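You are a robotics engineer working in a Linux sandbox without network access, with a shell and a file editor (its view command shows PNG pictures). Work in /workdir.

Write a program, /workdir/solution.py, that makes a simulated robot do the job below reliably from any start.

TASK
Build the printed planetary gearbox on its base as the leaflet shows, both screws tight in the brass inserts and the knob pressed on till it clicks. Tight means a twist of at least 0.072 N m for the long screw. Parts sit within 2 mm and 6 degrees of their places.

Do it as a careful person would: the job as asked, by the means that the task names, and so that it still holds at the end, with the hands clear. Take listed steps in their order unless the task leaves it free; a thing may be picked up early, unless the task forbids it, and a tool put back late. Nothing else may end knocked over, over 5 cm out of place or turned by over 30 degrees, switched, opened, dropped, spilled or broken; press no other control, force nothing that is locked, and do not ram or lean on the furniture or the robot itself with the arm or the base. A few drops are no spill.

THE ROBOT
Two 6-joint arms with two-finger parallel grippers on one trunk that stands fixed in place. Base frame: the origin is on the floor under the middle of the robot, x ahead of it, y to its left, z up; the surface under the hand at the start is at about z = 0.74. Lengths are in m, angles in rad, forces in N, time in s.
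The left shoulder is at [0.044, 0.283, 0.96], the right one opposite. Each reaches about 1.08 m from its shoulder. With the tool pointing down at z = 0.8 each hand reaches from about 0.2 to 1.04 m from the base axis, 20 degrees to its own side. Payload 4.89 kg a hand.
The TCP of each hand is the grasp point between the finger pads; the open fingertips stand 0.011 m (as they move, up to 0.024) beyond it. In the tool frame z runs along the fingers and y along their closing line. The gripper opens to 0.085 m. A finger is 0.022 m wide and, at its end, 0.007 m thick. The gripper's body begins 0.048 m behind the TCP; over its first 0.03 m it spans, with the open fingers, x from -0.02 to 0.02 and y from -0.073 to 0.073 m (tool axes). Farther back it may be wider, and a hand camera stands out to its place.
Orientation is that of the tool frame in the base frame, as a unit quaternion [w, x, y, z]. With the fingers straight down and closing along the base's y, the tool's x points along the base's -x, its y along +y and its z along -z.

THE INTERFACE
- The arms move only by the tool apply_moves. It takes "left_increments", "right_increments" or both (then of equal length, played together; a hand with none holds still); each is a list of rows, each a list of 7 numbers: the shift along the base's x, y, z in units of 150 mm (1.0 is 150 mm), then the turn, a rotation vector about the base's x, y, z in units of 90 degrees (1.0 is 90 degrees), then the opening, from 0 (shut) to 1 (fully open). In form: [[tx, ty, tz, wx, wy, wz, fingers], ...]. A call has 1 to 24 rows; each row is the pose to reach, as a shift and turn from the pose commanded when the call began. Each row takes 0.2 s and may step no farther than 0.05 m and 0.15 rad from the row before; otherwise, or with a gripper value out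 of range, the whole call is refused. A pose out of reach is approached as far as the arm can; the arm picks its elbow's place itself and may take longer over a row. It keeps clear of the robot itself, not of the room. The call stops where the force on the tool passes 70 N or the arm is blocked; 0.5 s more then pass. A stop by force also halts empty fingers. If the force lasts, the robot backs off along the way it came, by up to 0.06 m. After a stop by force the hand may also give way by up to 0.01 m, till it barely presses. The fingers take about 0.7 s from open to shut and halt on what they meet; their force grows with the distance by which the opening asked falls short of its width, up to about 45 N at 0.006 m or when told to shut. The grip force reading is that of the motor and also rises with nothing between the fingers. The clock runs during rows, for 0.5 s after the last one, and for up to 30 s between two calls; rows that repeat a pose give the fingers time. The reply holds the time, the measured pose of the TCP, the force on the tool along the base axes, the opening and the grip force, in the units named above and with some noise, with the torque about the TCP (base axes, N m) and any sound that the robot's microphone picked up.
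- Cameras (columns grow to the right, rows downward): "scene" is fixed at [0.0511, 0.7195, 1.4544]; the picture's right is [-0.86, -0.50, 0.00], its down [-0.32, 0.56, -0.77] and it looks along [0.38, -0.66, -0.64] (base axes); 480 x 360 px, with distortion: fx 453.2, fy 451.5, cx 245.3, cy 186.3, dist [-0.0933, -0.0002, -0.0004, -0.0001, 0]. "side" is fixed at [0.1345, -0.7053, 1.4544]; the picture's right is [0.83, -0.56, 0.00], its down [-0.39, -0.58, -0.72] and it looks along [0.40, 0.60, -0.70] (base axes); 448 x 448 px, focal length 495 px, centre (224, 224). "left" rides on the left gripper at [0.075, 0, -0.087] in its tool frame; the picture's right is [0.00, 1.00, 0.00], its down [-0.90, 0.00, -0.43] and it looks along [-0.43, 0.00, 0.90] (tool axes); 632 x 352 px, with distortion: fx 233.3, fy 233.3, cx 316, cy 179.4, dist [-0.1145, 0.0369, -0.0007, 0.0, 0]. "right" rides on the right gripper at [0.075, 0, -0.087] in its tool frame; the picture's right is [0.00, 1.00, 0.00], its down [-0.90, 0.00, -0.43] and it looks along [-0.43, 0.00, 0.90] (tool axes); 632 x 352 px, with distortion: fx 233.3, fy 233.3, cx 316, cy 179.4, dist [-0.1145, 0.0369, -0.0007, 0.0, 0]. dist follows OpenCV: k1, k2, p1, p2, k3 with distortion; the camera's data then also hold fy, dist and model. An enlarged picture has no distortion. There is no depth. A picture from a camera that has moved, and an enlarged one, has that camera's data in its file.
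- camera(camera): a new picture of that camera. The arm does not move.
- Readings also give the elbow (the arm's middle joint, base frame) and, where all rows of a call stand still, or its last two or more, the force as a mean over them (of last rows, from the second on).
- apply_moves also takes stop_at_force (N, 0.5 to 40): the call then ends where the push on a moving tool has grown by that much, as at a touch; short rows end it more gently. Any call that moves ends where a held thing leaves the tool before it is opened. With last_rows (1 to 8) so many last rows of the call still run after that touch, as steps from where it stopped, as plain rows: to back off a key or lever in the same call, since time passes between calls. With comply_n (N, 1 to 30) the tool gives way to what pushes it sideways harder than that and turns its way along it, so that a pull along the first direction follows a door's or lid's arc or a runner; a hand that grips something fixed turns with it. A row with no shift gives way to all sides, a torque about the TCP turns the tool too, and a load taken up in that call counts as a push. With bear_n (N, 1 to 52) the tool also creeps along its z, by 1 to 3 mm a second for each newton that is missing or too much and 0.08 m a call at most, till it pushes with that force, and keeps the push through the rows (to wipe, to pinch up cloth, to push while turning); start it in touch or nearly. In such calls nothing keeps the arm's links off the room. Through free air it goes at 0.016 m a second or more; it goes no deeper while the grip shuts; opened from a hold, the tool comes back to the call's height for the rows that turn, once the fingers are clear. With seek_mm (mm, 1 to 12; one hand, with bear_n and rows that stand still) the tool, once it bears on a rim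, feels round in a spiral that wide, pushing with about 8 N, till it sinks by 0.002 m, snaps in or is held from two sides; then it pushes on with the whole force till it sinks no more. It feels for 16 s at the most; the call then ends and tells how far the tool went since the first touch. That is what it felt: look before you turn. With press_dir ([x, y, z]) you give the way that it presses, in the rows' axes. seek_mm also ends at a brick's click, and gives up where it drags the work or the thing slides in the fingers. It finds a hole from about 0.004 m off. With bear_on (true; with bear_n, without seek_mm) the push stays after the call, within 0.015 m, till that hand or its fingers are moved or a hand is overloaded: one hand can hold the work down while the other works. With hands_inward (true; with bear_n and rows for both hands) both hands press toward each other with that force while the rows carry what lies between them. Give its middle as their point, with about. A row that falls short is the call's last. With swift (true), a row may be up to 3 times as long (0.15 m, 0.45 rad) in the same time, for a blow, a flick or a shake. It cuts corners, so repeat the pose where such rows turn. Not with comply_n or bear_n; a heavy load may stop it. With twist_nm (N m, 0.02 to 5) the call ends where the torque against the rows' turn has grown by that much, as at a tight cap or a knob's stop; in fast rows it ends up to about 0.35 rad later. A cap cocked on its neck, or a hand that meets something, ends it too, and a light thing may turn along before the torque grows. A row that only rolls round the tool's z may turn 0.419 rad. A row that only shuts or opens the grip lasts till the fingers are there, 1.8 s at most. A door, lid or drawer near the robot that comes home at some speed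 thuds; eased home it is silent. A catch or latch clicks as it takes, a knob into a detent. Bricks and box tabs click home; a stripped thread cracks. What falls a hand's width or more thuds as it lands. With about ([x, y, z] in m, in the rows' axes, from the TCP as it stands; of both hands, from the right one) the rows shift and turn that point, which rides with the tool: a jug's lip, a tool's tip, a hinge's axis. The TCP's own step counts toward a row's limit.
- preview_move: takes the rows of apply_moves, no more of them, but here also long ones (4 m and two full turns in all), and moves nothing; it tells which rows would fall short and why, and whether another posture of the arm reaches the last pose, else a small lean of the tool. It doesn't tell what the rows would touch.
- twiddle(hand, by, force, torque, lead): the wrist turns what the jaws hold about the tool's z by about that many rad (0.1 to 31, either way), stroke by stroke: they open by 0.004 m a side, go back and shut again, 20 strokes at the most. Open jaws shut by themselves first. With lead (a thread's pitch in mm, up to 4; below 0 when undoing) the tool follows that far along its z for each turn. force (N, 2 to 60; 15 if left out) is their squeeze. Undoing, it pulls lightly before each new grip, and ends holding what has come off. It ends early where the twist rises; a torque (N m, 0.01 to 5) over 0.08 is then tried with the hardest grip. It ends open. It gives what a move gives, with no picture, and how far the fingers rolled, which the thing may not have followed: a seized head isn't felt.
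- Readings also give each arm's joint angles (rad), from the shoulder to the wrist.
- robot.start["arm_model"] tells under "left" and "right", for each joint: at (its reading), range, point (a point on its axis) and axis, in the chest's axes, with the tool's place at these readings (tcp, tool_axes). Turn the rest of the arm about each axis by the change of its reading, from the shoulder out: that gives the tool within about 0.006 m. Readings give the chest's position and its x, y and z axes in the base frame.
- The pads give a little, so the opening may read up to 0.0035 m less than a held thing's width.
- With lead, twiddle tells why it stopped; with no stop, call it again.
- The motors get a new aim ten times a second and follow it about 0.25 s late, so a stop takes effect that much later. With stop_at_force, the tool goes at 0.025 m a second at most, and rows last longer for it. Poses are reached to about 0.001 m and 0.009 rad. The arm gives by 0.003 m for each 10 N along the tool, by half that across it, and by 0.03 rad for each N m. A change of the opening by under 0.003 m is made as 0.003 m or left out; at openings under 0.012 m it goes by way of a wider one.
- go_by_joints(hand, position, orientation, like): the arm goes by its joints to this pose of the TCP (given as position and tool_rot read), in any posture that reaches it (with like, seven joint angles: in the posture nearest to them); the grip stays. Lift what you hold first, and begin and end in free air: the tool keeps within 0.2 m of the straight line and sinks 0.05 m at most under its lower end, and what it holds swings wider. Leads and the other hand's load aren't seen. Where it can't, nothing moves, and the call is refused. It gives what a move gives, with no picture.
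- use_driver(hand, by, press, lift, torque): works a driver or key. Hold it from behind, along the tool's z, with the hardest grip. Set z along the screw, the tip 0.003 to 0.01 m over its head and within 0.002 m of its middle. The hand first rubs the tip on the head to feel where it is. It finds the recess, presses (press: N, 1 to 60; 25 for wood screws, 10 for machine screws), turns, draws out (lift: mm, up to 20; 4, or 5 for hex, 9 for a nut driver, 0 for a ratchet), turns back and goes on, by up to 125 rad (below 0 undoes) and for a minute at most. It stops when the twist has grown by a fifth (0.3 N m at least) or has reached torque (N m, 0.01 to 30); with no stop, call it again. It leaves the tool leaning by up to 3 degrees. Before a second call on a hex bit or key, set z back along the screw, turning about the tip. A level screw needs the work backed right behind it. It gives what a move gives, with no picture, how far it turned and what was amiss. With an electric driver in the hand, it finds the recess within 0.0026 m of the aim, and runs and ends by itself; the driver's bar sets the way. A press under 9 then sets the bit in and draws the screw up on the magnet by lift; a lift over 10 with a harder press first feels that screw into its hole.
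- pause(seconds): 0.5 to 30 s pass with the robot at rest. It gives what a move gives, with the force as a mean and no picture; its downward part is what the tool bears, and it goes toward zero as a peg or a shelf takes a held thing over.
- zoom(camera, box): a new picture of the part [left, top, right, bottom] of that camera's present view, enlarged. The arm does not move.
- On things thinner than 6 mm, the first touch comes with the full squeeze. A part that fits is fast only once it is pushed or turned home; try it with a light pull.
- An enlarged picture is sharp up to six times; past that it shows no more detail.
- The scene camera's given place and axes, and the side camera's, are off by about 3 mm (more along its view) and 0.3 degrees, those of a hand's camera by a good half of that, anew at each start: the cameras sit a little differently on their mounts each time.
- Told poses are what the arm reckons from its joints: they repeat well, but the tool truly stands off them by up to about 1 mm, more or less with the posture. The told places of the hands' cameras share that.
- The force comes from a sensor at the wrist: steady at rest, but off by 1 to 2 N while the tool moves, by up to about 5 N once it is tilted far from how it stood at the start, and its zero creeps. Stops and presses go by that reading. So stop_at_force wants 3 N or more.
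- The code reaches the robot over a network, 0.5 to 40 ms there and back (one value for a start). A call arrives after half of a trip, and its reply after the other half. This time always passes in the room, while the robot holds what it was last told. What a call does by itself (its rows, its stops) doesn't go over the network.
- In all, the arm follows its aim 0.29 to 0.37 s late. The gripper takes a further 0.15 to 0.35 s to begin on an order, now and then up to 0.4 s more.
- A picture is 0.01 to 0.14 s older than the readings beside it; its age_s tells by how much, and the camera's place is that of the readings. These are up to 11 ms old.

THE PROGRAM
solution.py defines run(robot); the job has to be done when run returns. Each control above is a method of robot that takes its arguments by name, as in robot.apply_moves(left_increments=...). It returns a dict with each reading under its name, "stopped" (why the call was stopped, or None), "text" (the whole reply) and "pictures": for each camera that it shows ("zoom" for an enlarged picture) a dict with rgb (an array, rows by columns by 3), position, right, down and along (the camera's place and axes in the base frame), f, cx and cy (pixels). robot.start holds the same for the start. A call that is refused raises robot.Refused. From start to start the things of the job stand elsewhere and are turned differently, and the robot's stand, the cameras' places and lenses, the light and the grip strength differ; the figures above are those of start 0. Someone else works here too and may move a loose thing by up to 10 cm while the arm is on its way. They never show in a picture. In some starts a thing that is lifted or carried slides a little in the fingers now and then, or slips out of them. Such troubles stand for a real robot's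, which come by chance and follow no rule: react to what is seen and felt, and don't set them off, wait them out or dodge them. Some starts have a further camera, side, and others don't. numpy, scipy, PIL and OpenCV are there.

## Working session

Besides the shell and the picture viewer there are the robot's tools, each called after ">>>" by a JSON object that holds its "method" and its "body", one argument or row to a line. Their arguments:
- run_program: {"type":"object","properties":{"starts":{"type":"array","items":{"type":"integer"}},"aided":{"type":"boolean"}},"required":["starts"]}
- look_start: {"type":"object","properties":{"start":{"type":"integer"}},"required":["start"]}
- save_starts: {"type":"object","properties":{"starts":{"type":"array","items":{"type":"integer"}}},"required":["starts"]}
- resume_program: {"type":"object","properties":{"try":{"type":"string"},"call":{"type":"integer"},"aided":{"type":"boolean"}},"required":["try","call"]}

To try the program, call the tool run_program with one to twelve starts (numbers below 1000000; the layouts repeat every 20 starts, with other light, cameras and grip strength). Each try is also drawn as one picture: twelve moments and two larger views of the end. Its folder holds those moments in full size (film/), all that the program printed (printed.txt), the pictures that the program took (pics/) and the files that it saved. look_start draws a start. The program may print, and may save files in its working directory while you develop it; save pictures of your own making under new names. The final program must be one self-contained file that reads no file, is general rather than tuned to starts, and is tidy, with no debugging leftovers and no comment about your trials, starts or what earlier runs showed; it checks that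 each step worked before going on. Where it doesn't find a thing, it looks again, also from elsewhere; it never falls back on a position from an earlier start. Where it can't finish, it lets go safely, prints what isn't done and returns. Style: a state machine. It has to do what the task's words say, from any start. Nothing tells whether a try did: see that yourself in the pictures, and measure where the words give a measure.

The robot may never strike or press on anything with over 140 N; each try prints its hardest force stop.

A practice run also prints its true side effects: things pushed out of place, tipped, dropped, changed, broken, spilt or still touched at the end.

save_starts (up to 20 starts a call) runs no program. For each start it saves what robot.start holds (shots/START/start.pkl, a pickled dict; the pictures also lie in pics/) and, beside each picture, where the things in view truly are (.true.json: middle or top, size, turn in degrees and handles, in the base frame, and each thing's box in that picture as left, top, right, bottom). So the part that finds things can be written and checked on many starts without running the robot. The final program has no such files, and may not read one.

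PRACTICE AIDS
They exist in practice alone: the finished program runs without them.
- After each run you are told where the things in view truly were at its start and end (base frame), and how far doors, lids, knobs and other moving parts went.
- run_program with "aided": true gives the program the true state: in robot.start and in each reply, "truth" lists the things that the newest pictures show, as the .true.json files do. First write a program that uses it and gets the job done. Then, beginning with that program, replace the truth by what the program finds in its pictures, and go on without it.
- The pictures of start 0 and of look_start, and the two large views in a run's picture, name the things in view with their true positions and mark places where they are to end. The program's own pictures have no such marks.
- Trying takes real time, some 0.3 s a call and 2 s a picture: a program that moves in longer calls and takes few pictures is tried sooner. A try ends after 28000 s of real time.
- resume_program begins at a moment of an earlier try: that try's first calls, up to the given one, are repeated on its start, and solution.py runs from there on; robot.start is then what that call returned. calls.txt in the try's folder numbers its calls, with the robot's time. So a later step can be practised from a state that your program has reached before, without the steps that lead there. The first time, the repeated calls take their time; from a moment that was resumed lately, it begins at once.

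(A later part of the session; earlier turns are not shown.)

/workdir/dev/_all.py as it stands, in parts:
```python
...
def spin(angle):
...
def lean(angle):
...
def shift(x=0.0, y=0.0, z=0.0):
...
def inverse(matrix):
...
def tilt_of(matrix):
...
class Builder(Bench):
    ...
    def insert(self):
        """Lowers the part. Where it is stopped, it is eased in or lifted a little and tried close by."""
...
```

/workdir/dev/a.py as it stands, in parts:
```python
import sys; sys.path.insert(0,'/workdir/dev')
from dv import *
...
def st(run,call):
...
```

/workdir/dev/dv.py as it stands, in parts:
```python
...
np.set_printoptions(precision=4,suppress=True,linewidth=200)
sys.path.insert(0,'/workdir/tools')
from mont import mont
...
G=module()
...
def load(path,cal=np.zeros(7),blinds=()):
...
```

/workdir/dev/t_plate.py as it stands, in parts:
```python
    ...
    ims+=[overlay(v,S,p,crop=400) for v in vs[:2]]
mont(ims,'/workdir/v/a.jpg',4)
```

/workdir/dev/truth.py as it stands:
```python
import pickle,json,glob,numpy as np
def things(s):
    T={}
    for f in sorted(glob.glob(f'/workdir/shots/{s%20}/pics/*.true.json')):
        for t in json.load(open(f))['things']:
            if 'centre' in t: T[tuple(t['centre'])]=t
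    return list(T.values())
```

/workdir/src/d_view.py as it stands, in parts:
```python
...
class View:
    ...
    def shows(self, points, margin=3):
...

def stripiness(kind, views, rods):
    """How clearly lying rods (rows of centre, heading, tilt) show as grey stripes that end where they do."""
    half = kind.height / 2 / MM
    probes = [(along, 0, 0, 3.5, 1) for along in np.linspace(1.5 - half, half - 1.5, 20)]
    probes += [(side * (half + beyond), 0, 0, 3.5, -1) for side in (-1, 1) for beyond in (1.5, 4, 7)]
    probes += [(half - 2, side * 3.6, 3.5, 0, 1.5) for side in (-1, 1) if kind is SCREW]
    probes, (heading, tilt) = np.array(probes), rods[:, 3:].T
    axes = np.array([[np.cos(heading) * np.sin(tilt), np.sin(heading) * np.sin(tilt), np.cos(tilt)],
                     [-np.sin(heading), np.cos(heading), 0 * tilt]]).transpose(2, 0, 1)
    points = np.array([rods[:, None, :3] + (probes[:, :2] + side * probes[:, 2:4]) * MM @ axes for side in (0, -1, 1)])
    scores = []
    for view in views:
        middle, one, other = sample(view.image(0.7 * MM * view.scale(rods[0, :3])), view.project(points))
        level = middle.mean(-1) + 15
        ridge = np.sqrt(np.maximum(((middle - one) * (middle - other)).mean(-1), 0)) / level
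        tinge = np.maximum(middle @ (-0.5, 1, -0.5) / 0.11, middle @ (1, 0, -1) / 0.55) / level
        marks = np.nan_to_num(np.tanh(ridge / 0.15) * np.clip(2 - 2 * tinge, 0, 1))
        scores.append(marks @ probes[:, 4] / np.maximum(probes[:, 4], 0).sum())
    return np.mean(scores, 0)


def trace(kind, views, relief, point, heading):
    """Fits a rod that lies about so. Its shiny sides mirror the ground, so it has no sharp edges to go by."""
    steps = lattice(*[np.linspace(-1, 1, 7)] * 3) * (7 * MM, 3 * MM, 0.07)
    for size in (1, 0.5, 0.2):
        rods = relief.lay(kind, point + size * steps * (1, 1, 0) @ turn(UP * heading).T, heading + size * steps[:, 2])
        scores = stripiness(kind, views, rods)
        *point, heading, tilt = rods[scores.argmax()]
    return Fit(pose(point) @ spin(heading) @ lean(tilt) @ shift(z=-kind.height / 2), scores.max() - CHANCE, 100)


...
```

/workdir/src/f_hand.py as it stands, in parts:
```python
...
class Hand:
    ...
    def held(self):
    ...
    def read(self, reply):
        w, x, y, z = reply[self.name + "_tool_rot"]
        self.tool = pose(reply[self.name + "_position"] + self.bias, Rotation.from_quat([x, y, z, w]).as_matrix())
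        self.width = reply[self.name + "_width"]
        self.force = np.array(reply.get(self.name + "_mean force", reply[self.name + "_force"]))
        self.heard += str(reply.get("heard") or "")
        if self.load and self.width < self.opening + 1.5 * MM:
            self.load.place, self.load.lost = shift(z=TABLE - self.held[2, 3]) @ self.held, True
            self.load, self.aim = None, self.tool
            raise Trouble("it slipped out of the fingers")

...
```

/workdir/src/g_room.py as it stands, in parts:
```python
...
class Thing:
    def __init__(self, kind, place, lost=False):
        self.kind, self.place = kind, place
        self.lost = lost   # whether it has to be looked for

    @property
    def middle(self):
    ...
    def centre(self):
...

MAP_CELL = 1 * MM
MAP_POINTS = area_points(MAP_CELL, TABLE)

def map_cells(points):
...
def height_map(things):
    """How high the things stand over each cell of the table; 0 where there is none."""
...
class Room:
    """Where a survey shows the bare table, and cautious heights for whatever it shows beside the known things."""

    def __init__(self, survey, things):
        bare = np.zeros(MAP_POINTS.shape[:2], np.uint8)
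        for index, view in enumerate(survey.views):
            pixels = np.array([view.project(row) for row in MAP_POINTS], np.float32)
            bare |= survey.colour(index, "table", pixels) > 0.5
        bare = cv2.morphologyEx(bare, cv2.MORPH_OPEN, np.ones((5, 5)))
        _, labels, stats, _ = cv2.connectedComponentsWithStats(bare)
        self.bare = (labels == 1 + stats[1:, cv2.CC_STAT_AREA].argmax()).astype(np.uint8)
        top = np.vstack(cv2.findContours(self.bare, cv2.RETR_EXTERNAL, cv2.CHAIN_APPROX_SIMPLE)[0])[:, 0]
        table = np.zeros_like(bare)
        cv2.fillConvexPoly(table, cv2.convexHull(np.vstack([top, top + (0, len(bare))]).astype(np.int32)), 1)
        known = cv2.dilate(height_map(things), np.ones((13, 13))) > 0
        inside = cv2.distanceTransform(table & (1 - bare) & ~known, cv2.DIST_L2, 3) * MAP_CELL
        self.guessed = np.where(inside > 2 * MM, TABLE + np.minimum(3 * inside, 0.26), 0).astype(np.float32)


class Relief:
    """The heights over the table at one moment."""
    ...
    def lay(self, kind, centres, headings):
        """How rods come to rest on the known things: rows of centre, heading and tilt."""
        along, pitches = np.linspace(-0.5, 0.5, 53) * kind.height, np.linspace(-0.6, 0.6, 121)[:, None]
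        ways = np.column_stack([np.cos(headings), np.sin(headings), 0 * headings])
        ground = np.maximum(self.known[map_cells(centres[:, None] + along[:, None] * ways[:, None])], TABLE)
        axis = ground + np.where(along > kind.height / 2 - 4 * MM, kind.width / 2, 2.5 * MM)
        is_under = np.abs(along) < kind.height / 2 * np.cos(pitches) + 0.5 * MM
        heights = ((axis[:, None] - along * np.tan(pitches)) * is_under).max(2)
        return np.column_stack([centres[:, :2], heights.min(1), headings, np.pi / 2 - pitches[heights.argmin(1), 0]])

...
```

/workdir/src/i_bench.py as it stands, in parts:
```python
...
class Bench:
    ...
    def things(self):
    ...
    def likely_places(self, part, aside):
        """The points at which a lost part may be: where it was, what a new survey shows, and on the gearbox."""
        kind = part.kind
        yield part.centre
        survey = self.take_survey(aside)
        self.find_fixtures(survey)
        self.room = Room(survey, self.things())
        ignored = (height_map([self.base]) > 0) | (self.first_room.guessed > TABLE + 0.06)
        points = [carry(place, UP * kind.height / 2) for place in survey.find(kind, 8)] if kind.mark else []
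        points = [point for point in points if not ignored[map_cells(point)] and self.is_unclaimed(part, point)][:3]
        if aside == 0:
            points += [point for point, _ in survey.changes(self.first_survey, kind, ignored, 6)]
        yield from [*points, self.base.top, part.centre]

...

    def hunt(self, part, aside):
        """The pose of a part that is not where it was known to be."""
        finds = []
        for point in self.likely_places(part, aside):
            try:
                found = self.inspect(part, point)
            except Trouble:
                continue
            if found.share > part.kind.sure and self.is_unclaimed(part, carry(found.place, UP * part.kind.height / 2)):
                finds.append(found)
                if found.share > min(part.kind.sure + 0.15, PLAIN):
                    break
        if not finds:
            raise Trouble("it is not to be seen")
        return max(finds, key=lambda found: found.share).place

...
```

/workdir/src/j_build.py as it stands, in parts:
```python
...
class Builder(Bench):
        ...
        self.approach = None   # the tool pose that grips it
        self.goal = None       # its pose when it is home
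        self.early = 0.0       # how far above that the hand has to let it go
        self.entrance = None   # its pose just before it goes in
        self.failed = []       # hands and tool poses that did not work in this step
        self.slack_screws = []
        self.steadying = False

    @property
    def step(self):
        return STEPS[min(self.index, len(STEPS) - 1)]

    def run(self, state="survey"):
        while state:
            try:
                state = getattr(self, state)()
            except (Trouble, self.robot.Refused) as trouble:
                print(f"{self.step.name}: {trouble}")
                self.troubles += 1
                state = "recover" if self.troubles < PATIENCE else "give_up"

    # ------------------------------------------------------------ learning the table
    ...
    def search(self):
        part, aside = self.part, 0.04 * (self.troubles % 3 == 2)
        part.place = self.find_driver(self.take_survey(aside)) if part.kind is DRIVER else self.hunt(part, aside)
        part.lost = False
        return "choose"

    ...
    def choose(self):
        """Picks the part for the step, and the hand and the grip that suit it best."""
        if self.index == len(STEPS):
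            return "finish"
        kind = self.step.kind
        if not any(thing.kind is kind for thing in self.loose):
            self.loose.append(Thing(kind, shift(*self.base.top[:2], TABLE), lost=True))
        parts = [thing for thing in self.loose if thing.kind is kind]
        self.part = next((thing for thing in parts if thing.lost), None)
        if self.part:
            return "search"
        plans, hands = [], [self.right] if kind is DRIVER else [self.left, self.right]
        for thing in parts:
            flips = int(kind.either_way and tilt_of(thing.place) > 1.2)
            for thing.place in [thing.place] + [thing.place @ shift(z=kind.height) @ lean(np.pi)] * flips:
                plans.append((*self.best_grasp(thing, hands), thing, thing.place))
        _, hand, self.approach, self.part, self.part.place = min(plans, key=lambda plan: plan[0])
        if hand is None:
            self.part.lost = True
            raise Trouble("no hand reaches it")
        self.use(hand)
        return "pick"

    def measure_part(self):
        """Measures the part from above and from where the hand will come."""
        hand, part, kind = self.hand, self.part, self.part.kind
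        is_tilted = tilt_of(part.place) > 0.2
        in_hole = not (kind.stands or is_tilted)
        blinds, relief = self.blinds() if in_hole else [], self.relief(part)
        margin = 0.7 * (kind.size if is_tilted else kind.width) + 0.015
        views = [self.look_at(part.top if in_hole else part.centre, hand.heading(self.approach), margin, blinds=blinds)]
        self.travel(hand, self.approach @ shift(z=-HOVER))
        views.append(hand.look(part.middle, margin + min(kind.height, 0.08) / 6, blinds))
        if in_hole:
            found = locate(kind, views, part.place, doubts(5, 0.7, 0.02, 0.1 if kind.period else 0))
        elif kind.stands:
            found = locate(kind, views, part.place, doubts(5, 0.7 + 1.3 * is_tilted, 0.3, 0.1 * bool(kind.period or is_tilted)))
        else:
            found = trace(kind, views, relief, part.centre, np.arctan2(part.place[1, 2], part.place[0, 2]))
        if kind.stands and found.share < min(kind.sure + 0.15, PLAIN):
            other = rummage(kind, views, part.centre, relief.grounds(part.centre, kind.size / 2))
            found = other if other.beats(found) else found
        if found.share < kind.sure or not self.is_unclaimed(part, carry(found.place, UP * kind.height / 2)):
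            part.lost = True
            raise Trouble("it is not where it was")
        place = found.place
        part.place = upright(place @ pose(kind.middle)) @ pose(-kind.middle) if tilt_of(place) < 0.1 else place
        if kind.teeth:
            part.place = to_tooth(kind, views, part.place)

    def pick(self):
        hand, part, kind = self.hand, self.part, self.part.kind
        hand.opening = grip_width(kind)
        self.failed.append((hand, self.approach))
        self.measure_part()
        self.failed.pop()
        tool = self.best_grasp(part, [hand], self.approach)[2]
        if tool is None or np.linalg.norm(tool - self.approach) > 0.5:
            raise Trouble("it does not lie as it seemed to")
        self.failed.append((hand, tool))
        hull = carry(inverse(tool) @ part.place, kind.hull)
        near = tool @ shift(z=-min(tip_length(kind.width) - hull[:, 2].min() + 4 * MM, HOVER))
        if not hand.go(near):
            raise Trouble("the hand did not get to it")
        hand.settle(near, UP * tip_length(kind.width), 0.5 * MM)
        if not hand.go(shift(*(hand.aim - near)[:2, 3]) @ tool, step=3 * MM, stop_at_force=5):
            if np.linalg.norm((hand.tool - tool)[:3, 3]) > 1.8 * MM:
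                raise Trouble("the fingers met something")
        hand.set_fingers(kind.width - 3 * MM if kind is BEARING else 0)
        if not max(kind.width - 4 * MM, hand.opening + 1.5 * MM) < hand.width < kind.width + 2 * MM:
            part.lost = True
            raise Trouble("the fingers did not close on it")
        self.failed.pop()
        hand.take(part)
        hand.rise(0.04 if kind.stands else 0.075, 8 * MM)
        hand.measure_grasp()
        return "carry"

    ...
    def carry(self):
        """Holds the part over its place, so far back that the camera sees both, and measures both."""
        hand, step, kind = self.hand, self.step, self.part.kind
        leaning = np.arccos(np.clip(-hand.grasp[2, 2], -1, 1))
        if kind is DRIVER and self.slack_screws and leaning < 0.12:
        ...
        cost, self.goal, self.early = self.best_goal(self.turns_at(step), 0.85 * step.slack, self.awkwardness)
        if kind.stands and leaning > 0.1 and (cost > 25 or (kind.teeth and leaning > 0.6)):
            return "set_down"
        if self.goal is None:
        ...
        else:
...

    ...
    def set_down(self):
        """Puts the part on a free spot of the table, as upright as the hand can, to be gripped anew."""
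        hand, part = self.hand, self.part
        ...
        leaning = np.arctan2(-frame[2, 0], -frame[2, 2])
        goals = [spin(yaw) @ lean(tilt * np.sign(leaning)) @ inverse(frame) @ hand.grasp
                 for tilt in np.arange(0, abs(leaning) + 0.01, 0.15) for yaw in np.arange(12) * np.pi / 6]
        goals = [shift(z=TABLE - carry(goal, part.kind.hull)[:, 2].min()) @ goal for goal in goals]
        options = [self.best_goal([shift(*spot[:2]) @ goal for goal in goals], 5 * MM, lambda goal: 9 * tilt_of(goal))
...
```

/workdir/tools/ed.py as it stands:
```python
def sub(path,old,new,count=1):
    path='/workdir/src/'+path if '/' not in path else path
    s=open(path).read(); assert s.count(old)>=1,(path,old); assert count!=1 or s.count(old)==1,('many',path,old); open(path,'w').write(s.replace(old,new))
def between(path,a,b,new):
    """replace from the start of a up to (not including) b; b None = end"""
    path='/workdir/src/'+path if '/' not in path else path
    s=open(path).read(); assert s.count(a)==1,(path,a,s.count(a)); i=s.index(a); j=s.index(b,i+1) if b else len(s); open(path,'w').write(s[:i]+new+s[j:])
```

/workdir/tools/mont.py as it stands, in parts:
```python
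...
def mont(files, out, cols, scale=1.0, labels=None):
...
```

```bash
cd /workdir && cat > /tmp/e.py <<'E'
import sys; sys.path.insert(0,'/workdir/tools')
from ed import *
f='src/d_view.py'
sub(f,'''def stripiness(kind, views, rods):
    """How clearly lying rods (rows of centre, heading, tilt) show as grey stripes that end where they do."""''',
'''def stripiness(kind, views, rods, are_alike=False):
    """How clearly lying rods (rows of centre, heading, tilt) show as grey stripes that end where they do.

    If the rods lie much alike, the stretches that are hidden on the middle one do not count.
    """''')
sub(f,'''    scores = []
    for view in views:
        middle, one''','''    scores = full = 0
    for view in views:
        weights = probes[:, 4] * (view.shows(points[0, len(rods) // 2]) if are_alike else 1)
        middle, one''')
sub(f,'''        scores.append(marks @ probes[:, 4] / np.maximum(probes[:, 4], 0).sum())
    return np.mean(scores, 0)''','''        scores, full = scores + marks @ weights, full + np.maximum(weights, 0).sum()
    return scores / max(full, 13 * len(views))''')
sub(f,"scores = stripiness(kind, views, rods)\n        *point","scores = stripiness(kind, views, rods, True)\n        *point")
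E
python3 /tmp/e.py && python3 dev/t_rod2.py | cut -c1-110; python3 dev/t_rod.py
```

```text
80 [65, 67, 69] [ 340. -112.] [ 343. -190.  743.  333. -112.  743.] 0.31 [0.74, 0.39, 0.41] 1.4s
80 [90, 92, 94] [ 336. -130.] [ 340. -191.  749.  333. -113.  743.] 0.28 [0.55, 0.4, 0.34] 1.3s
80 [96, 98, 100] [ 331. -169.] [ 341. -191.  743.  333. -114.  743.] 0.34 [0.53, 0.33, 0.36] 1.3s
80 [102, 104, 106] [334. -91.] [ 342. -191.  743.  333. -113.  743.] 0.37 [0.78, 0.35, 0.47] 1.3s
80 [108, 110, 112] [397.  -3.] [358. -23. 776. 382.  47. 753.] 0.23 [0.03, 0.66, 0.65] 1.3s
80 [114, 116, 118] [ 340. -112.] [ 343. -190.  743.  333. -113.  743.] 0.38 [0.75, 0.44, 0.43] 1.1s
80 [124, 126, 128] [ 340. -112.] [ 343. -191.  743.  333. -113.  743.] 0.35 [0.78, 0.4, 0.32] 1.2s
80 [147, 149, 151] [397.  -3.] [359. -22. 752. 382.  45. 786.] 0.24 [0.17, 0.61, 0.62] 1.0s
80 [153, 155, 157] [ 340. -112.] [ 343. -189.  743.  333. -112.  743.] 0.31 [0.76, 0.41, 0.22] 1.0s
80 [163, 165, 167] [ 340. -112.] [ 343. -189.  743.  332. -112.  743.] 0.42 [0.79, 0.44, 0.5] 1.4s
80 [186, 188, 190] [ 336. -127.] [ 340. -190.  749.  333. -113.  743.] 0.25 [0.48, 0.42, 0.35] 1.1s
80 [192, 194, 196] [ 589. -232.] [ 626. -205.  743.  622. -127.  743.] 0.27 [0.42, 0.55, 0.6] 1.6s
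80 [204, 206, 208] [ 332. -166.] [ 341. -189.  743.  333. -112.  743.] 0.37 [0.52, 0.37, 0.45] 1.3s
80 [216, 218, 220] [592.  -1.] [681. -53. 743. 621.  -3. 743.] -0.13 [0.36, 0.0, 0.0] 1.4s
80 [222, 224, 226] [397.  -3.] [343. -27. 752. 369.  46. 752.] 0.35 [0.43, 0.69, 0.57] 1.3s
80 [228, 230, 232] [ 340. -112.] [ 342. -189.  743.  333. -112.  743.] 0.39 [0.83, 0.45, 0.35] 1.0s
82 [64, 66, 68] [ 398. -106.] [ 381. -112.  743.  347.  -42.  743.] 0.69 [0.94, 0.85, 0.94] 1.1s
82 [107, 109, 111] [364. -78.] [ 388. -126.  743.  354.  -56.  743.] 0.68 [0.94, 0.92, 0.92] 1.2s
82 [124, 126, 128] [371. -92.] [ 388. -126.  743.  356.  -55.  743.] 0.68 [0.95, 0.93, 0.93] 1.1s
85 [65, 67, 69] [432.  -2.] [451. -54. 752. 373. -47. 752.] 0.54 [0.58, 0.85, 0.86] 1.4s
85 [90, 92, 94] [390. -50.] [373. -46. 752. 450. -54. 752.] 0.60 [0.88, 0.75, 0.91] 1.4s
85 [137, 139, 141] [422. -36.] [427. -30. 752. 505. -26. 752.] 0.32 [0.63, 0.63, 0.13] 1.3s
85 [160, 162, 164] [343. -22.] [383. -66. 754. 331.  -8. 754.] 0.63 [0.89, 0.86, 0.88] 1.3s
87 [64, 66, 68] [ 408. -165.] [ 410. -165.  752.  395.  -88.  752.] 0.50 [0.69, 0.75, 0.8] 1.5s
87 [89, 91, 93] [ 406. -152.] [ 412. -166.  752.  396.  -89.  752.] 0.48 [0.69, 0.75, 0.73] 1.3s
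87 [95, 97, 99] [ 404. -192.] [ 412. -170.  752.  401.  -93.  752.] 0.41 [0.61, 0.57, 0.67] 1.2s
87 [101, 103, 105] [429. -63.] [ 409. -164.  752.  402.  -87.  752.] 0.43 [0.79, 0.63, 0.59] 1.3s
87 [107, 109, 111] [ 408. -165.] [ 412. -165.  752.  396.  -89.  752.] 0.53 [0.7, 0.8, 0.83] 1.2s
87 [150, 152, 154] [ 460. -119.] [ 471. -199.  743.  458. -122.  743.] 0.62 [0.89, 0.83, 0.86] 1.4s
87 [167, 169, 171] [ 464. -162.] [ 475. -199.  743.  463. -122.  743.] 0.55 [0.84, 0.71, 0.82] 1.5s
87 [190, 192, 194] [430. -64.] [476. -74. 752. 454.   1. 752.] 0.36 [0.61, 0.76, 0.47] 1.4s
87 [196, 198, 200] [ 464. -162.] [ 475. -199.  743.  463. -122.  743.] 0.59 [0.9, 0.76, 0.83] 1.4s
(273, 275, 277) [456.3675 -40.0874 742.5662 440.8536  35.4603 754.2224] 0.66 1.2s
(308, 310, 312) [456.664  -39.402  742.5913 440.2698  35.9595 754.2474] 0.64 1.4s
(314, 316, 318) [457.4048 -41.2113 742.8302 441.2634  34.3201 753.7145] 0.61 1.5s
(326, 328, 330) [456.3008 -39.3879 742.5913 440.2584  36.0493 754.2474] 0.65 1.5s
(296, 298, 300) [456.9334 -38.7354 742.5913 439.3856  36.3659 754.2474] 0.67 1.5s
(302, 304, 306) [614.4561  39.8736 776.3966 544.4987  46.1111 742.4693] -0.21 1.5s
(320, 322, 324) [361.7266   6.8454 752.5    437.1846  26.596  752.5   ] 0.45 1.6s
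```

```bash
cd /workdir && cat > /tmp/e.py <<'E'
import sys; sys.path.insert(0,'/workdir/tools')
from ed import *
f='src/g_room.py'
sub(f,'''        """How rods come to rest on the known things: rows of centre, heading and tilt."""''',
'''        """How rods come to rest on the known things: rows of centre, heading and tilt. They roll off the very edge."""''')
sub(f,'''        ways = np.column_stack([np.cos(headings), np.sin(headings), 0 * headings])
        ground = np.maximum(self.known[map_cells(centres[:, None] + along[:, None] * ways[:, None])], TABLE)
''','''        ways = np.column_stack([np.cos(headings), np.sin(headings), 0 * headings])[:, None]
        points, aside = centres[:, None] + along[:, None] * ways, np.cross(UP, ways) * 3 * MM
        ground = np.maximum(np.minimum(self.known[map_cells(points + aside)], self.known[map_cells(points - aside)]), TABLE)
''')
E
python3 /tmp/e.py && python3 dev/t_rod2.py | cut -c1-110; python3 dev/t_rod.py
```

```text
80 [65, 67, 69] [ 340. -112.] [ 343. -190.  743.  333. -112.  743.] 0.31 [0.74, 0.39, 0.41] 1.5s
80 [90, 92, 94] [ 336. -130.] [ 340. -190.  743.  333. -112.  743.] 0.27 [0.56, 0.37, 0.35] 1.1s
80 [96, 98, 100] [ 331. -169.] [ 339. -190.  743.  334. -112.  743.] 0.35 [0.48, 0.34, 0.37] 1.1s
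80 [102, 104, 106] [334. -91.] [ 342. -191.  743.  333. -113.  743.] 0.37 [0.78, 0.35, 0.47] 1.4s
80 [108, 110, 112] [397.  -3.] [359. -25. 752. 385.  49. 752.] 0.40 [0.04, 0.7, 0.73] 1.3s
80 [114, 116, 118] [ 340. -112.] [ 343. -190.  743.  333. -113.  743.] 0.38 [0.75, 0.44, 0.43] 1.4s
80 [124, 126, 128] [ 340. -112.] [ 342. -191.  743.  333. -114.  743.] 0.35 [0.77, 0.4, 0.33] 1.3s
80 [147, 149, 151] [397.  -3.] [352. -15. 752. 380.  58. 752.] 0.23 [0.44, 0.52, 0.47] 1.4s
80 [153, 155, 157] [ 340. -112.] [ 343. -189.  743.  333. -112.  743.] 0.31 [0.76, 0.41, 0.22] 1.3s
80 [163, 165, 167] [ 340. -112.] [ 343. -189.  743.  332. -112.  743.] 0.42 [0.79, 0.44, 0.5] 1.4s
80 [186, 188, 190] [ 336. -127.] [ 333. -186.  767.  334. -112.  742.] 0.24 [0.22, 0.44, 0.31] 1.4s
80 [192, 194, 196] [ 589. -232.] [ 626. -205.  743.  622. -127.  743.] 0.27 [0.42, 0.55, 0.6] 1.6s
80 [204, 206, 208] [ 332. -166.] [ 341. -190.  743.  333. -112.  743.] 0.41 [0.52, 0.38, 0.43] 1.6s
80 [216, 218, 220] [592.  -1.] [681. -53. 743. 621.  -3. 743.] -0.13 [0.36, 0.0, 0.0] 1.6s
80 [222, 224, 226] [397.  -3.] [343. -27. 752. 369.  46. 752.] 0.35 [0.43, 0.69, 0.57] 1.6s
80 [228, 230, 232] [ 340. -112.] [ 342. -189.  743.  333. -112.  743.] 0.39 [0.83, 0.45, 0.35] 1.7s
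82 [64, 66, 68] [ 398. -106.] [ 381. -112.  743.  347.  -42.  743.] 0.69 [0.94, 0.85, 0.94] 1.6s
82 [107, 109, 111] [364. -78.] [ 388. -126.  743.  354.  -56.  743.] 0.68 [0.94, 0.92, 0.92] 1.6s
82 [124, 126, 128] [371. -92.] [ 388. -126.  743.  356.  -55.  743.] 0.68 [0.95, 0.93, 0.93] 1.6s
85 [65, 67, 69] [432.  -2.] [452. -54. 752. 374. -47. 752.] 0.54 [0.56, 0.85, 0.88] 1.6s
85 [90, 92, 94] [390. -50.] [373. -46. 752. 450. -54. 752.] 0.60 [0.88, 0.75, 0.91] 1.6s
85 [137, 139, 141] [422. -36.] [427. -30. 752. 505. -26. 752.] 0.32 [0.63, 0.63, 0.13] 1.6s
85 [160, 162, 164] [343. -22.] [383. -64. 752. 330.  -7. 752.] 0.66 [0.93, 0.89, 0.92] 1.6s
87 [64, 66, 68] [ 408. -165.] [ 410. -165.  752.  395.  -88.  752.] 0.50 [0.69, 0.75, 0.8] 1.6s
87 [89, 91, 93] [ 406. -152.] [ 412. -166.  752.  396.  -89.  752.] 0.48 [0.69, 0.75, 0.73] 1.5s
87 [95, 97, 99] [ 404. -192.] [ 412. -170.  752.  401.  -93.  752.] 0.43 [0.62, 0.55, 0.68] 1.3s
87 [101, 103, 105] [429. -63.] [ 411. -166.  752.  401.  -89.  752.] 0.45 [0.76, 0.7, 0.62] 1.2s
87 [107, 109, 111] [ 408. -165.] [ 412. -165.  752.  396.  -89.  752.] 0.53 [0.7, 0.8, 0.83] 1.3s
87 [150, 152, 154] [ 460. -119.] [ 471. -199.  743.  458. -122.  743.] 0.62 [0.89, 0.83, 0.86] 1.4s
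87 [167, 169, 171] [ 464. -162.] [ 475. -199.  743.  463. -122.  743.] 0.55 [0.84, 0.71, 0.82] 1.5s
87 [190, 192, 194] [430. -64.] [476. -74. 752. 454.   1. 752.] 0.36 [0.61, 0.76, 0.47] 1.4s
87 [196, 198, 200] [ 464. -162.] [ 475. -199.  743.  463. -122.  743.] 0.59 [0.9, 0.76, 0.83] 1.3s
(273, 275, 277) [456.3675 -40.0874 742.5662 440.8536  35.4603 754.2224] 0.66 1.4s
(308, 310, 312) [456.664  -39.402  742.5662 440.2698  35.9595 754.2224] 0.64 1.5s
(314, 316, 318) [457.2555 -41.1272 742.8302 441.1897  34.4203 753.7145] 0.61 1.6s
(326, 328, 330) [456.3008 -39.3879 742.5662 440.2584  36.0493 754.2224] 0.65 1.6s
(296, 298, 300) [456.9334 -38.7354 742.5913 439.3856  36.3659 754.2474] 0.67 1.5s
(302, 304, 306) [616.6033  38.8333 766.5789 543.1     49.561  742.7844] -0.21 1.5s
(320, 322, 324) [361.7266   6.8454 752.5    437.1846  26.596  752.5   ] 0.45 1.5s
```

```bash
cd /workdir && cp dev/snap/028/g_room.py src/g_room.py 2>/dev/null || ls dev/snap/028; cat > /tmp/e.py <<'E'
import sys; sys.path.insert(0,'/workdir/tools')
from ed import *
f='src/i_bench.py'
sub(f,'''        ignored = (height_map([self.base]) > 0) | (self.first_room.guessed > TABLE + 0.06)
''','''        ignored = (height_map([self.base]) > 0) | self.first_room.shut_off
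''')
sub(f,'''    def hunt(self, part, aside):''','''    def hunt(self, part, aside, sure):''')
sub(f,'''            if found.share > part.kind.sure and self.is_unclaimed''','''            if found.share > sure and self.is_unclaimed''')
f='src/g_room.py'
sub(f,'''TABLE + np.minimum(3 * inside, 0.26), 0).astype(np.float32)
''','''TABLE + np.minimum(3 * inside, 0.26), 0).astype(np.float32)
        is_tall = cv2.dilate((inside > 0.025).astype(np.uint8), np.ones((61, 61))) > 0
        self.shut_off = np.logical_or.accumulate(is_tall) | (table == 0) | (MAP_POINTS[..., 0] > FAR)
''')
sub(f,'''MAP_CELL = 1 * MM
''','''FAR = 0.74   # how far ahead the hands go for a part
MAP_CELL = 1 * MM
''')
sub(f,'''    """Where a survey shows the bare table, and cautious heights for whatever it shows beside the known things."""''',
'''    """Where a survey shows the bare table, cautious heights for unknown things, and what the tall ones shut off."""''')
f='src/j_build.py'
sub(f,'''    def run(self, state="survey"):''','''    @property
    def sure(self):
        """The share of the part's edges that must agree with the pictures. If it is hard to find, less will do."""
        return self.part.kind.sure * max(1 - 0.1 * self.troubles, 0.7)

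    def run(self, state="survey"):''')
sub(f,"self.hunt(part, aside)","self.hunt(part, aside, self.sure)")
sub(f,"        if found.share < kind.sure or not self.is_unclaimed","        if found.share < self.sure or not self.is_unclaimed")
sub(f,'''        parts = [thing for thing in self.loose if thing.kind is kind]
        self.part = next(''','''        parts = [thing for thing in self.loose if thing.kind is kind]
        parts = [thing for thing in parts if thing.has_fallen] or parts
        self.part = next(''')
sub(f,'''        self.failed.append((hand, tool))
        hull = carry''','''        self.failed.append((hand, tool))
        if not kind.stands and tilt_of(part.place) > 1:
            tool = shift(z=-1.5 * MM) @ tool   # the fingertips must touch the ground to get under a rod's middle
        hull = carry''')
sub(f,"        if kind.stands and leaning > 0.1 and (cost > 25 or (kind.teeth and leaning > 0.6)):","        if kind is not DRIVER and leaning > 0.1 and (cost > 25 or (kind.teeth and leaning > 0.6)):")
sub(f,'''        """Puts the part on a free spot of the table, as upright as the hand can, to be gripped anew."""''',
'''        """Puts the part on a free spot to be gripped anew: a rod lying, any other as upright as the hand can."""''')
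sub(f,'''        goals = [spin(yaw) @ lean(tilt * np.sign(leaning)) @ inverse(frame) @ hand.grasp
                 for tilt in np.arange(0, abs(leaning) + 0.01, 0.15) for yaw in np.arange(12) * np.pi / 6]
''','''        tilts = np.arange(0, abs(leaning) + 0.01, 0.15) if part.kind.stands else [np.pi / 2]
        goals = [spin(yaw) @ lean(np.copysign(tilt, leaning)) @ inverse(frame) @ hand.grasp
                 for tilt in tilts for yaw in np.arange(12) * np.pi / 6]
''')
f='src/g_room.py'
sub(f,'''        self.lost = lost   # whether it has to be looked for
''','''        self.lost = lost   # whether it has to be looked for
        self.has_fallen = False
''')
f='src/f_hand.py'
sub(f,'''            self.load.place, self.load.lost = shift(z=TABLE - self.held[2, 3]) @ self.held, True
''','''            self.load.place = shift(z=TABLE - self.held[2, 3]) @ self.held
            self.load.lost = self.load.has_fallen = True
''')
E
python3 /tmp/e.py; diff src/g_room.py dev/snap/028/g_room.py; cat > /tmp/rm.py <<'E'
import sys; sys.path.insert(0,'/workdir/dev')
from m5 import *
import pickle
from a import st
ims=[];names=[]
for r in ['028_start8%d'%i for i in range(8)]+['023_start%d'%i for i in (69,70,72,73,74,75,76,77,78,79)]:
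    try: B=st(r,47)
    except Exception as e: print(r,repr(e)); continue
    room=G.Room(B.first_survey,B.things())
    im=np.dstack([room.shut_off*120,room.bare*90,np.clip((room.guessed-.74)*900,0,255)]).astype(np.uint8)
    im[G.height_map(B.things())>0]=255
    ims.append(cv2.resize(im[::-1,::-1],None,fx=.3,fy=.3,interpolation=cv2.INTER_AREA)); names.append(r)
    print(r,[ (t.kind.name,t.centre.round(3)) for t in B.things() if room.shut_off[G.map_cells(t.centre)]],max(t.centre[0] for t in B.things()).round(3))
mont(ims,'/workdir/v/a.jpg',4,1,names)
E
python3 /tmp/rm.py
```

```text
7d6
<         self.has_fallen = False
30d28
< FAR = 0.74   # how far ahead the hands go for a part
57c55
<     """Where a survey shows the bare table, cautious heights for unknown things, and what the tall ones shut off."""
---
>     """Where a survey shows the bare table, and cautious heights for whatever it shows beside the known things."""
73,74d70
<         is_tall = cv2.dilate((inside > 0.025).astype(np.uint8), np.ones((61, 61))) > 0
<         self.shut_off = np.logical_or.accumulate(is_tall) | (table == 0) | (MAP_POINTS[..., 0] > FAR)
028_start80 [('planet', array([0.419, 0.368, 0.746]))] 0.554
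028_start81 [] 0.538
028_start82 [] 0.602
028_start83 [] 0.602
028_start84 [] 0.606
028_start85 [] 0.607
028_start86 [] 0.589
028_start87 [] 0.636
023_start69 [] 0.56
023_start70 [] 0.531
023_start72 [] 0.606
023_start73 [] 0.605
023_start74 [] 0.665
023_start75 [] 0.553
023_start76 [] 0.548
023_start77 [] 0.641
023_start78 [] 0.697
023_start79 [] 0.622
```

View /workdir/v/a.jpg

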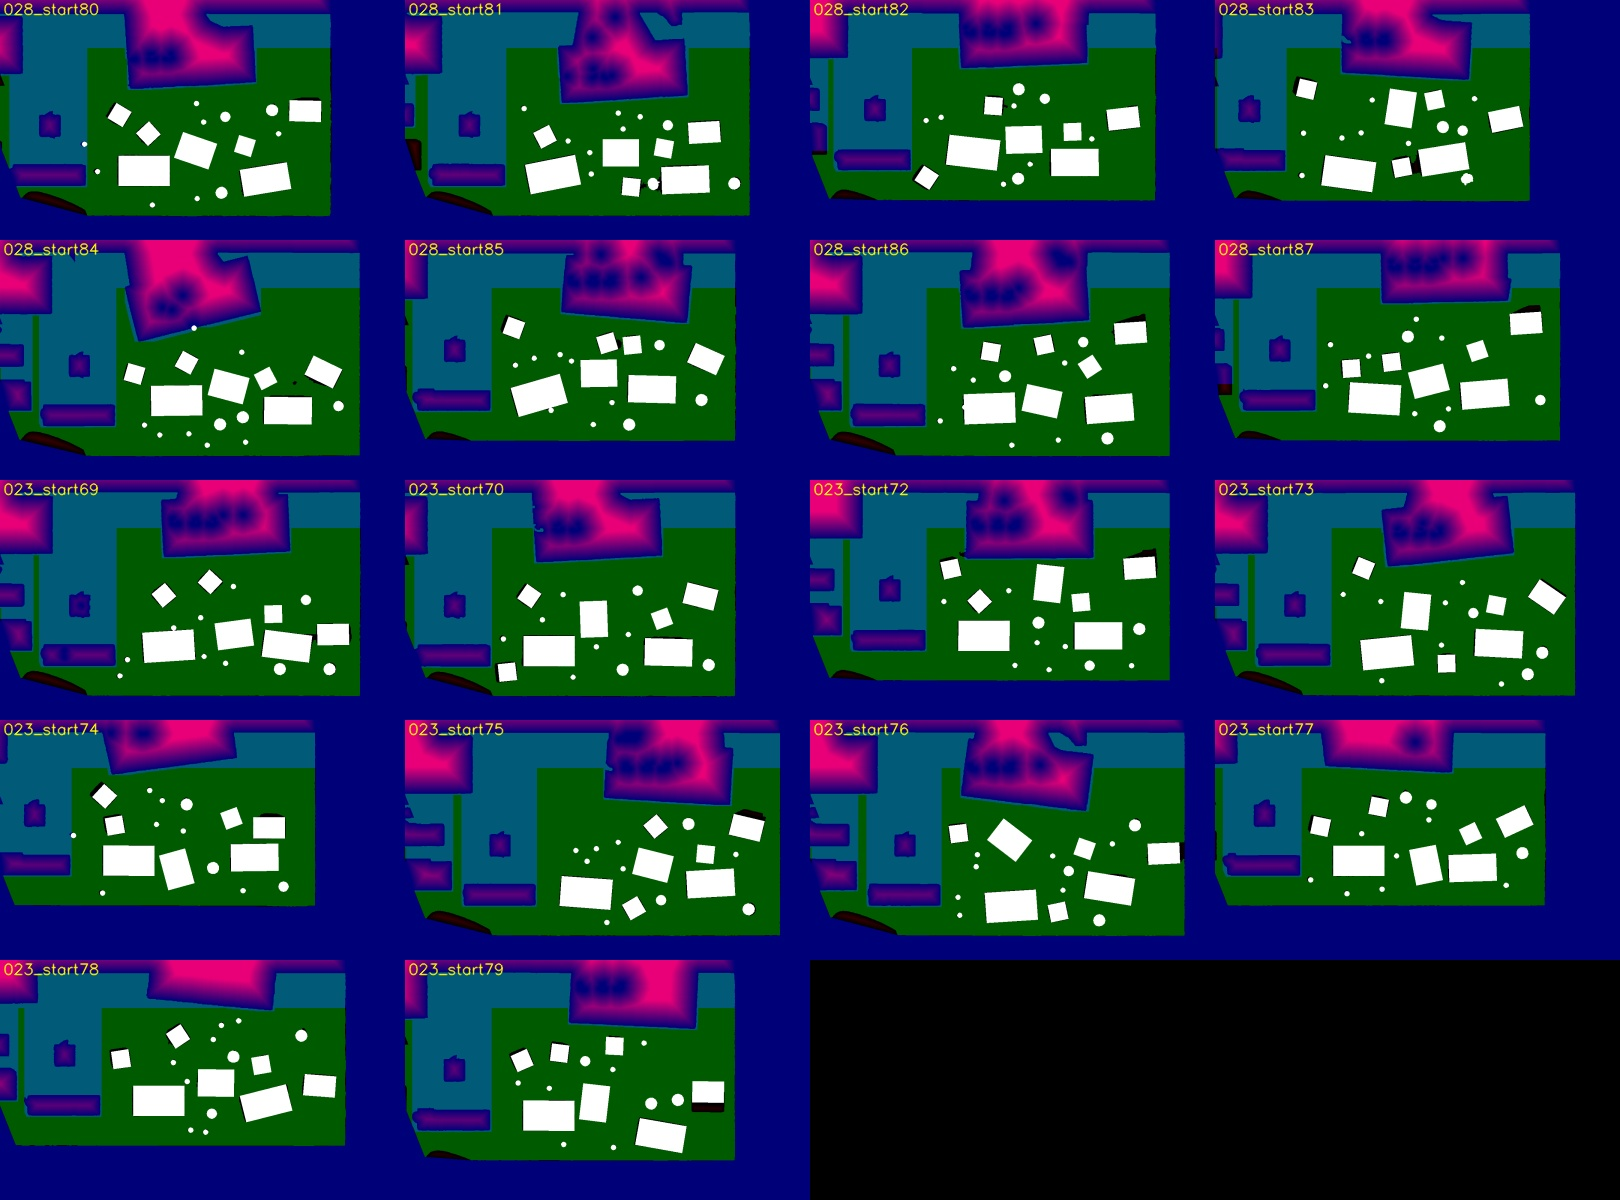

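```bash
cd /workdir && cat > /tmp/e.py <<'E'
import sys; sys.path.insert(0,'/workdir/tools')
from ed import *
f='src/g_room.py'
sub(f,"table & (1 - bare) & ~known","table & (1 - self.bare) & ~known")
sub(f,'''        is_tall = cv2.dilate((inside > 0.025).astype(np.uint8), np.ones((61, 61))) > 0
        self.shut_off = np.logical_or.accumulate(is_tall) | (table == 0) | (MAP_POINTS[..., 0] > FAR)
''','''        is_behind = np.logical_or.accumulate(cv2.dilate((inside > 0.05).astype(np.uint8), np.ones((101, 101))) > 0)
        self.shut_off = is_behind | (inside > 0.02) | (table == 0) | (MAP_POINTS[..., 0] > FAR)
''')
E
python3 /tmp/e.py; python3 /tmp/rm.py
```

```text
028_start80 [] 0.554
028_start81 [] 0.538
028_start82 [] 0.602
028_start83 [] 0.602
028_start84 [('sun gear', array([0.606, 0.002, 0.76 ]))] 0.606
028_start85 [] 0.607
028_start86 [] 0.589
028_start87 [] 0.636
023_start69 [] 0.56
023_start70 [] 0.531
023_start72 [] 0.606
023_start73 [] 0.605
023_start74 [] 0.665
023_start75 [] 0.553
023_start76 [] 0.548
023_start77 [] 0.641
023_start78 [] 0.697
023_start79 [] 0.622
```

View /workdir/v/a.jpg

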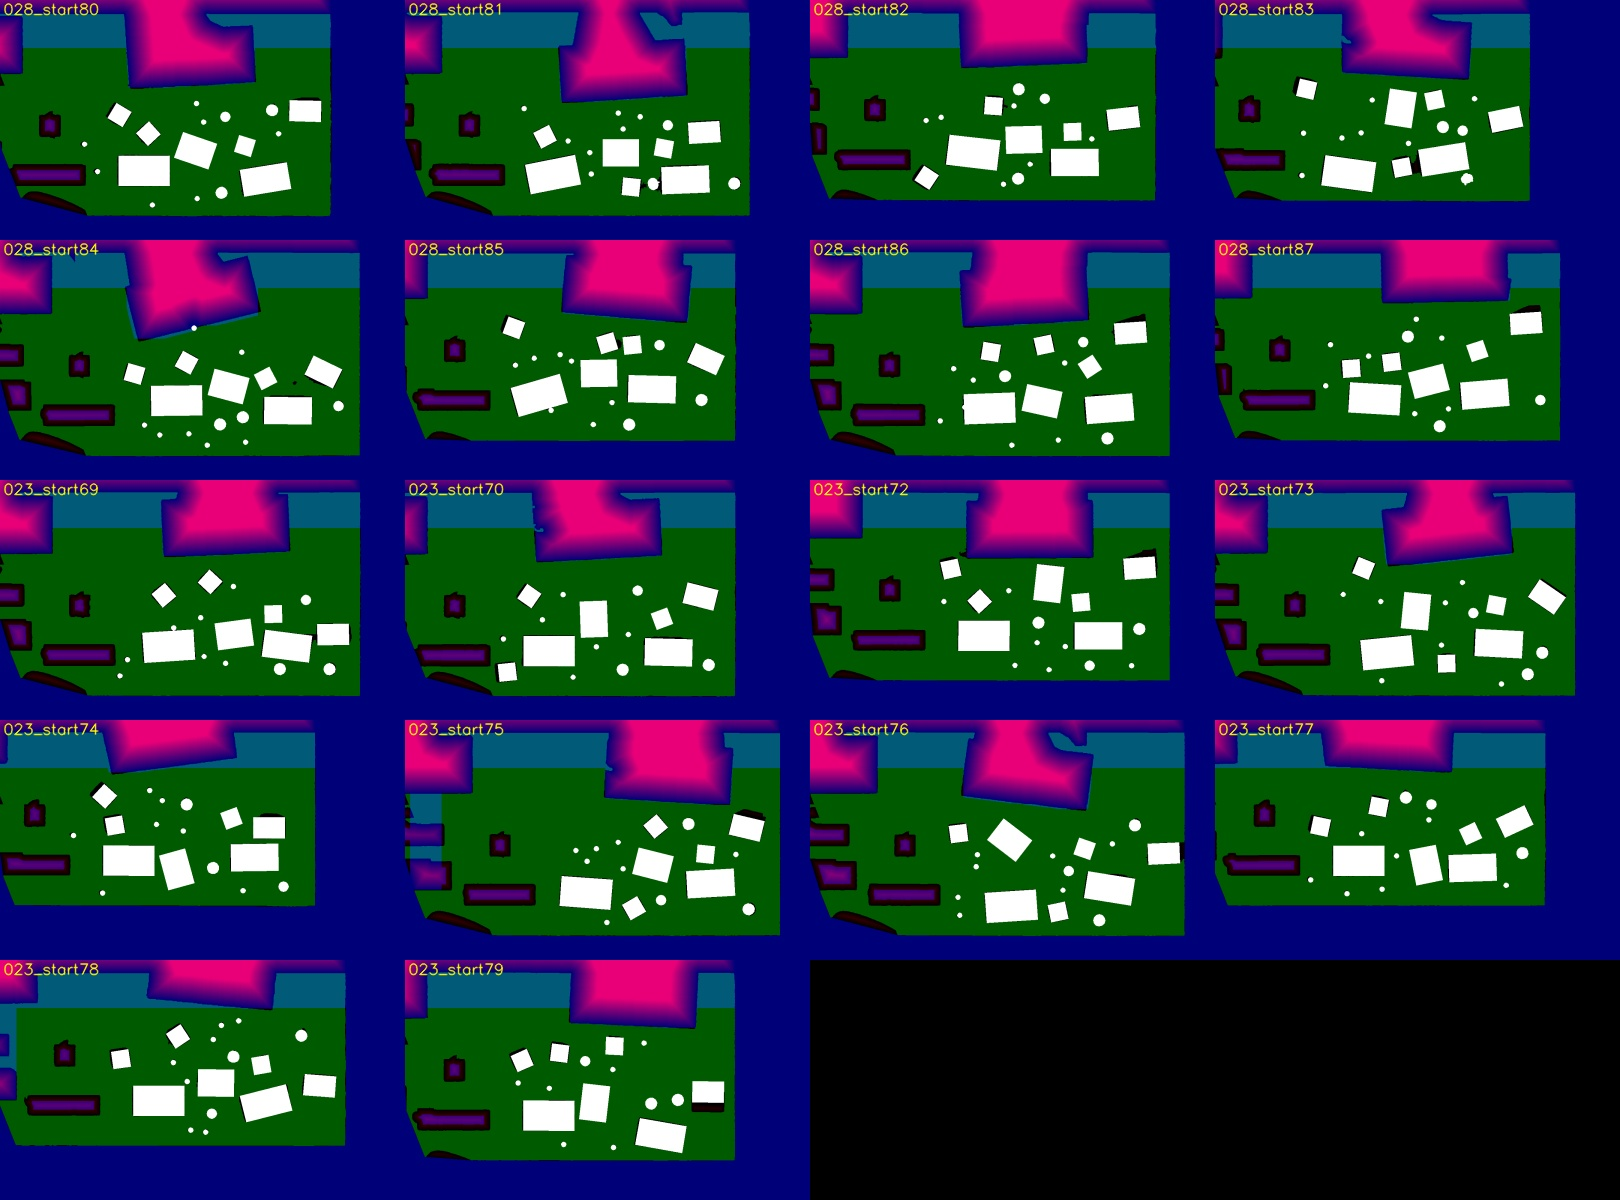

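```bash
cd /workdir && ls shots | tr '\n' ' '; ls shots/4 shots/4/pics; grep "sun gear \[" runs/*_start{4,44,84}/log.txt | grep -v "==" | cut -c1-120; cat dev/t_survey.py | head -50
```

```text
0 1 10 11 12 13 14 15 16 17 18 19 2 3 4 5 6 7 8 9 shots/4:
pics
start.pkl

shots/4/pics:
000_left.json
000_left.png
000_left.true.json
000_right.json
000_right.png
000_right.true.json
000_scene.json
000_scene.png
000_scene.true.json
000_side.json
000_side.png
000_side.true.json
runs/017_start4/log.txt:    sun gear [ 418.92 -330.97  739.46] yaw   -0.0 tilt  0.0
runs/018_start4/log.txt:    sun gear [ 418.87 -331.18  739.99] yaw   -0.0 tilt  0.0
runs/020_start4/log.txt:    sun gear [ 418.90 -331.06  739.75] yaw    0.0 tilt  0.0
runs/022_start44/log.txt:    sun gear [ 420.64 -333.77  740.43] yaw   -0.0 tilt  0.0
runs/028_start84/log.txt:    sun gear [ 605.92    2.28  740.00] yaw    0.0 tilt  0.0
import sys,time; sys.path.insert(0,'/workdir/dev')
from dv import *
from gearbox import *
from truth import things
KK={'base':(BASE,1,'base'),'bearing':(BEARING,2,'bearing'),'oc':(OUTPUT_CARRIER,1,'output'),'mc':(MIDDLE_CARRIER,1,'middle'),'planet':(PLANET,6,'planet'),'ring':(RING,2,'ring'),'sun':(SUN,1,'sun'),'cover':(COVER,1,'cover'),'knob':(KNOB,1,'knob'),'rack':(RACK,1,'rack'),'driver':(DRIVER,1,'driver')}
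names=sys.argv[2].split(',') if len(sys.argv)>2 else list(KK)
dirs=sorted(glob.glob(sys.argv[1]))
SS=[(d,Survey([load(f) for f in sorted(glob.glob(d+'/pics/*_zoom.png'))[:8]])) for d in dirs]
ims=[];lab=[]
for n in names:
    K,cnt,tn=KK[n]; out=[]; t0=time.time()
    for d,S in SS:
        s=int(d.split('start')[-1])
        F=S.find(K,cnt); T=np.array([t['centre'] for t in things(s) if tn in t['name']]).reshape(-1,3)
        o=[]
        for p,q in F[:cnt]:
            c=carry(p,UP*K.height/2); e=np.linalg.norm(T[:,:2]-c[:2],axis=1).min()*1e3 if len(T) else -1
            o.append('%2.0f'%(q*100)+('' if e<5 else '!%.0f'%e)+('t%.0f'%np.degrees(tilt_of(p)) if tilt_of(p)>0.05 else ''))
        out.append('%d:'%s+' '.join(o)+'/%2.0f'%(F[cnt][1]*100 if len(F)>cnt else 0))
        if F:
            p=F[min(cnt,len(F))-1][0]; ims.append(overlay(S.nearest(carry(p,UP*K.height))[0],K.shape,p,crop=140,k=3))
        else: ims.append(np.zeros((140,140,3),np.uint8))
        lab.append(s)
    print(n,'%.1fs'%((time.time()-t0)/len(SS)),' | '.join(out))
mont(ims,'v/o.png',min(len(SS),10),labels=lab)
```

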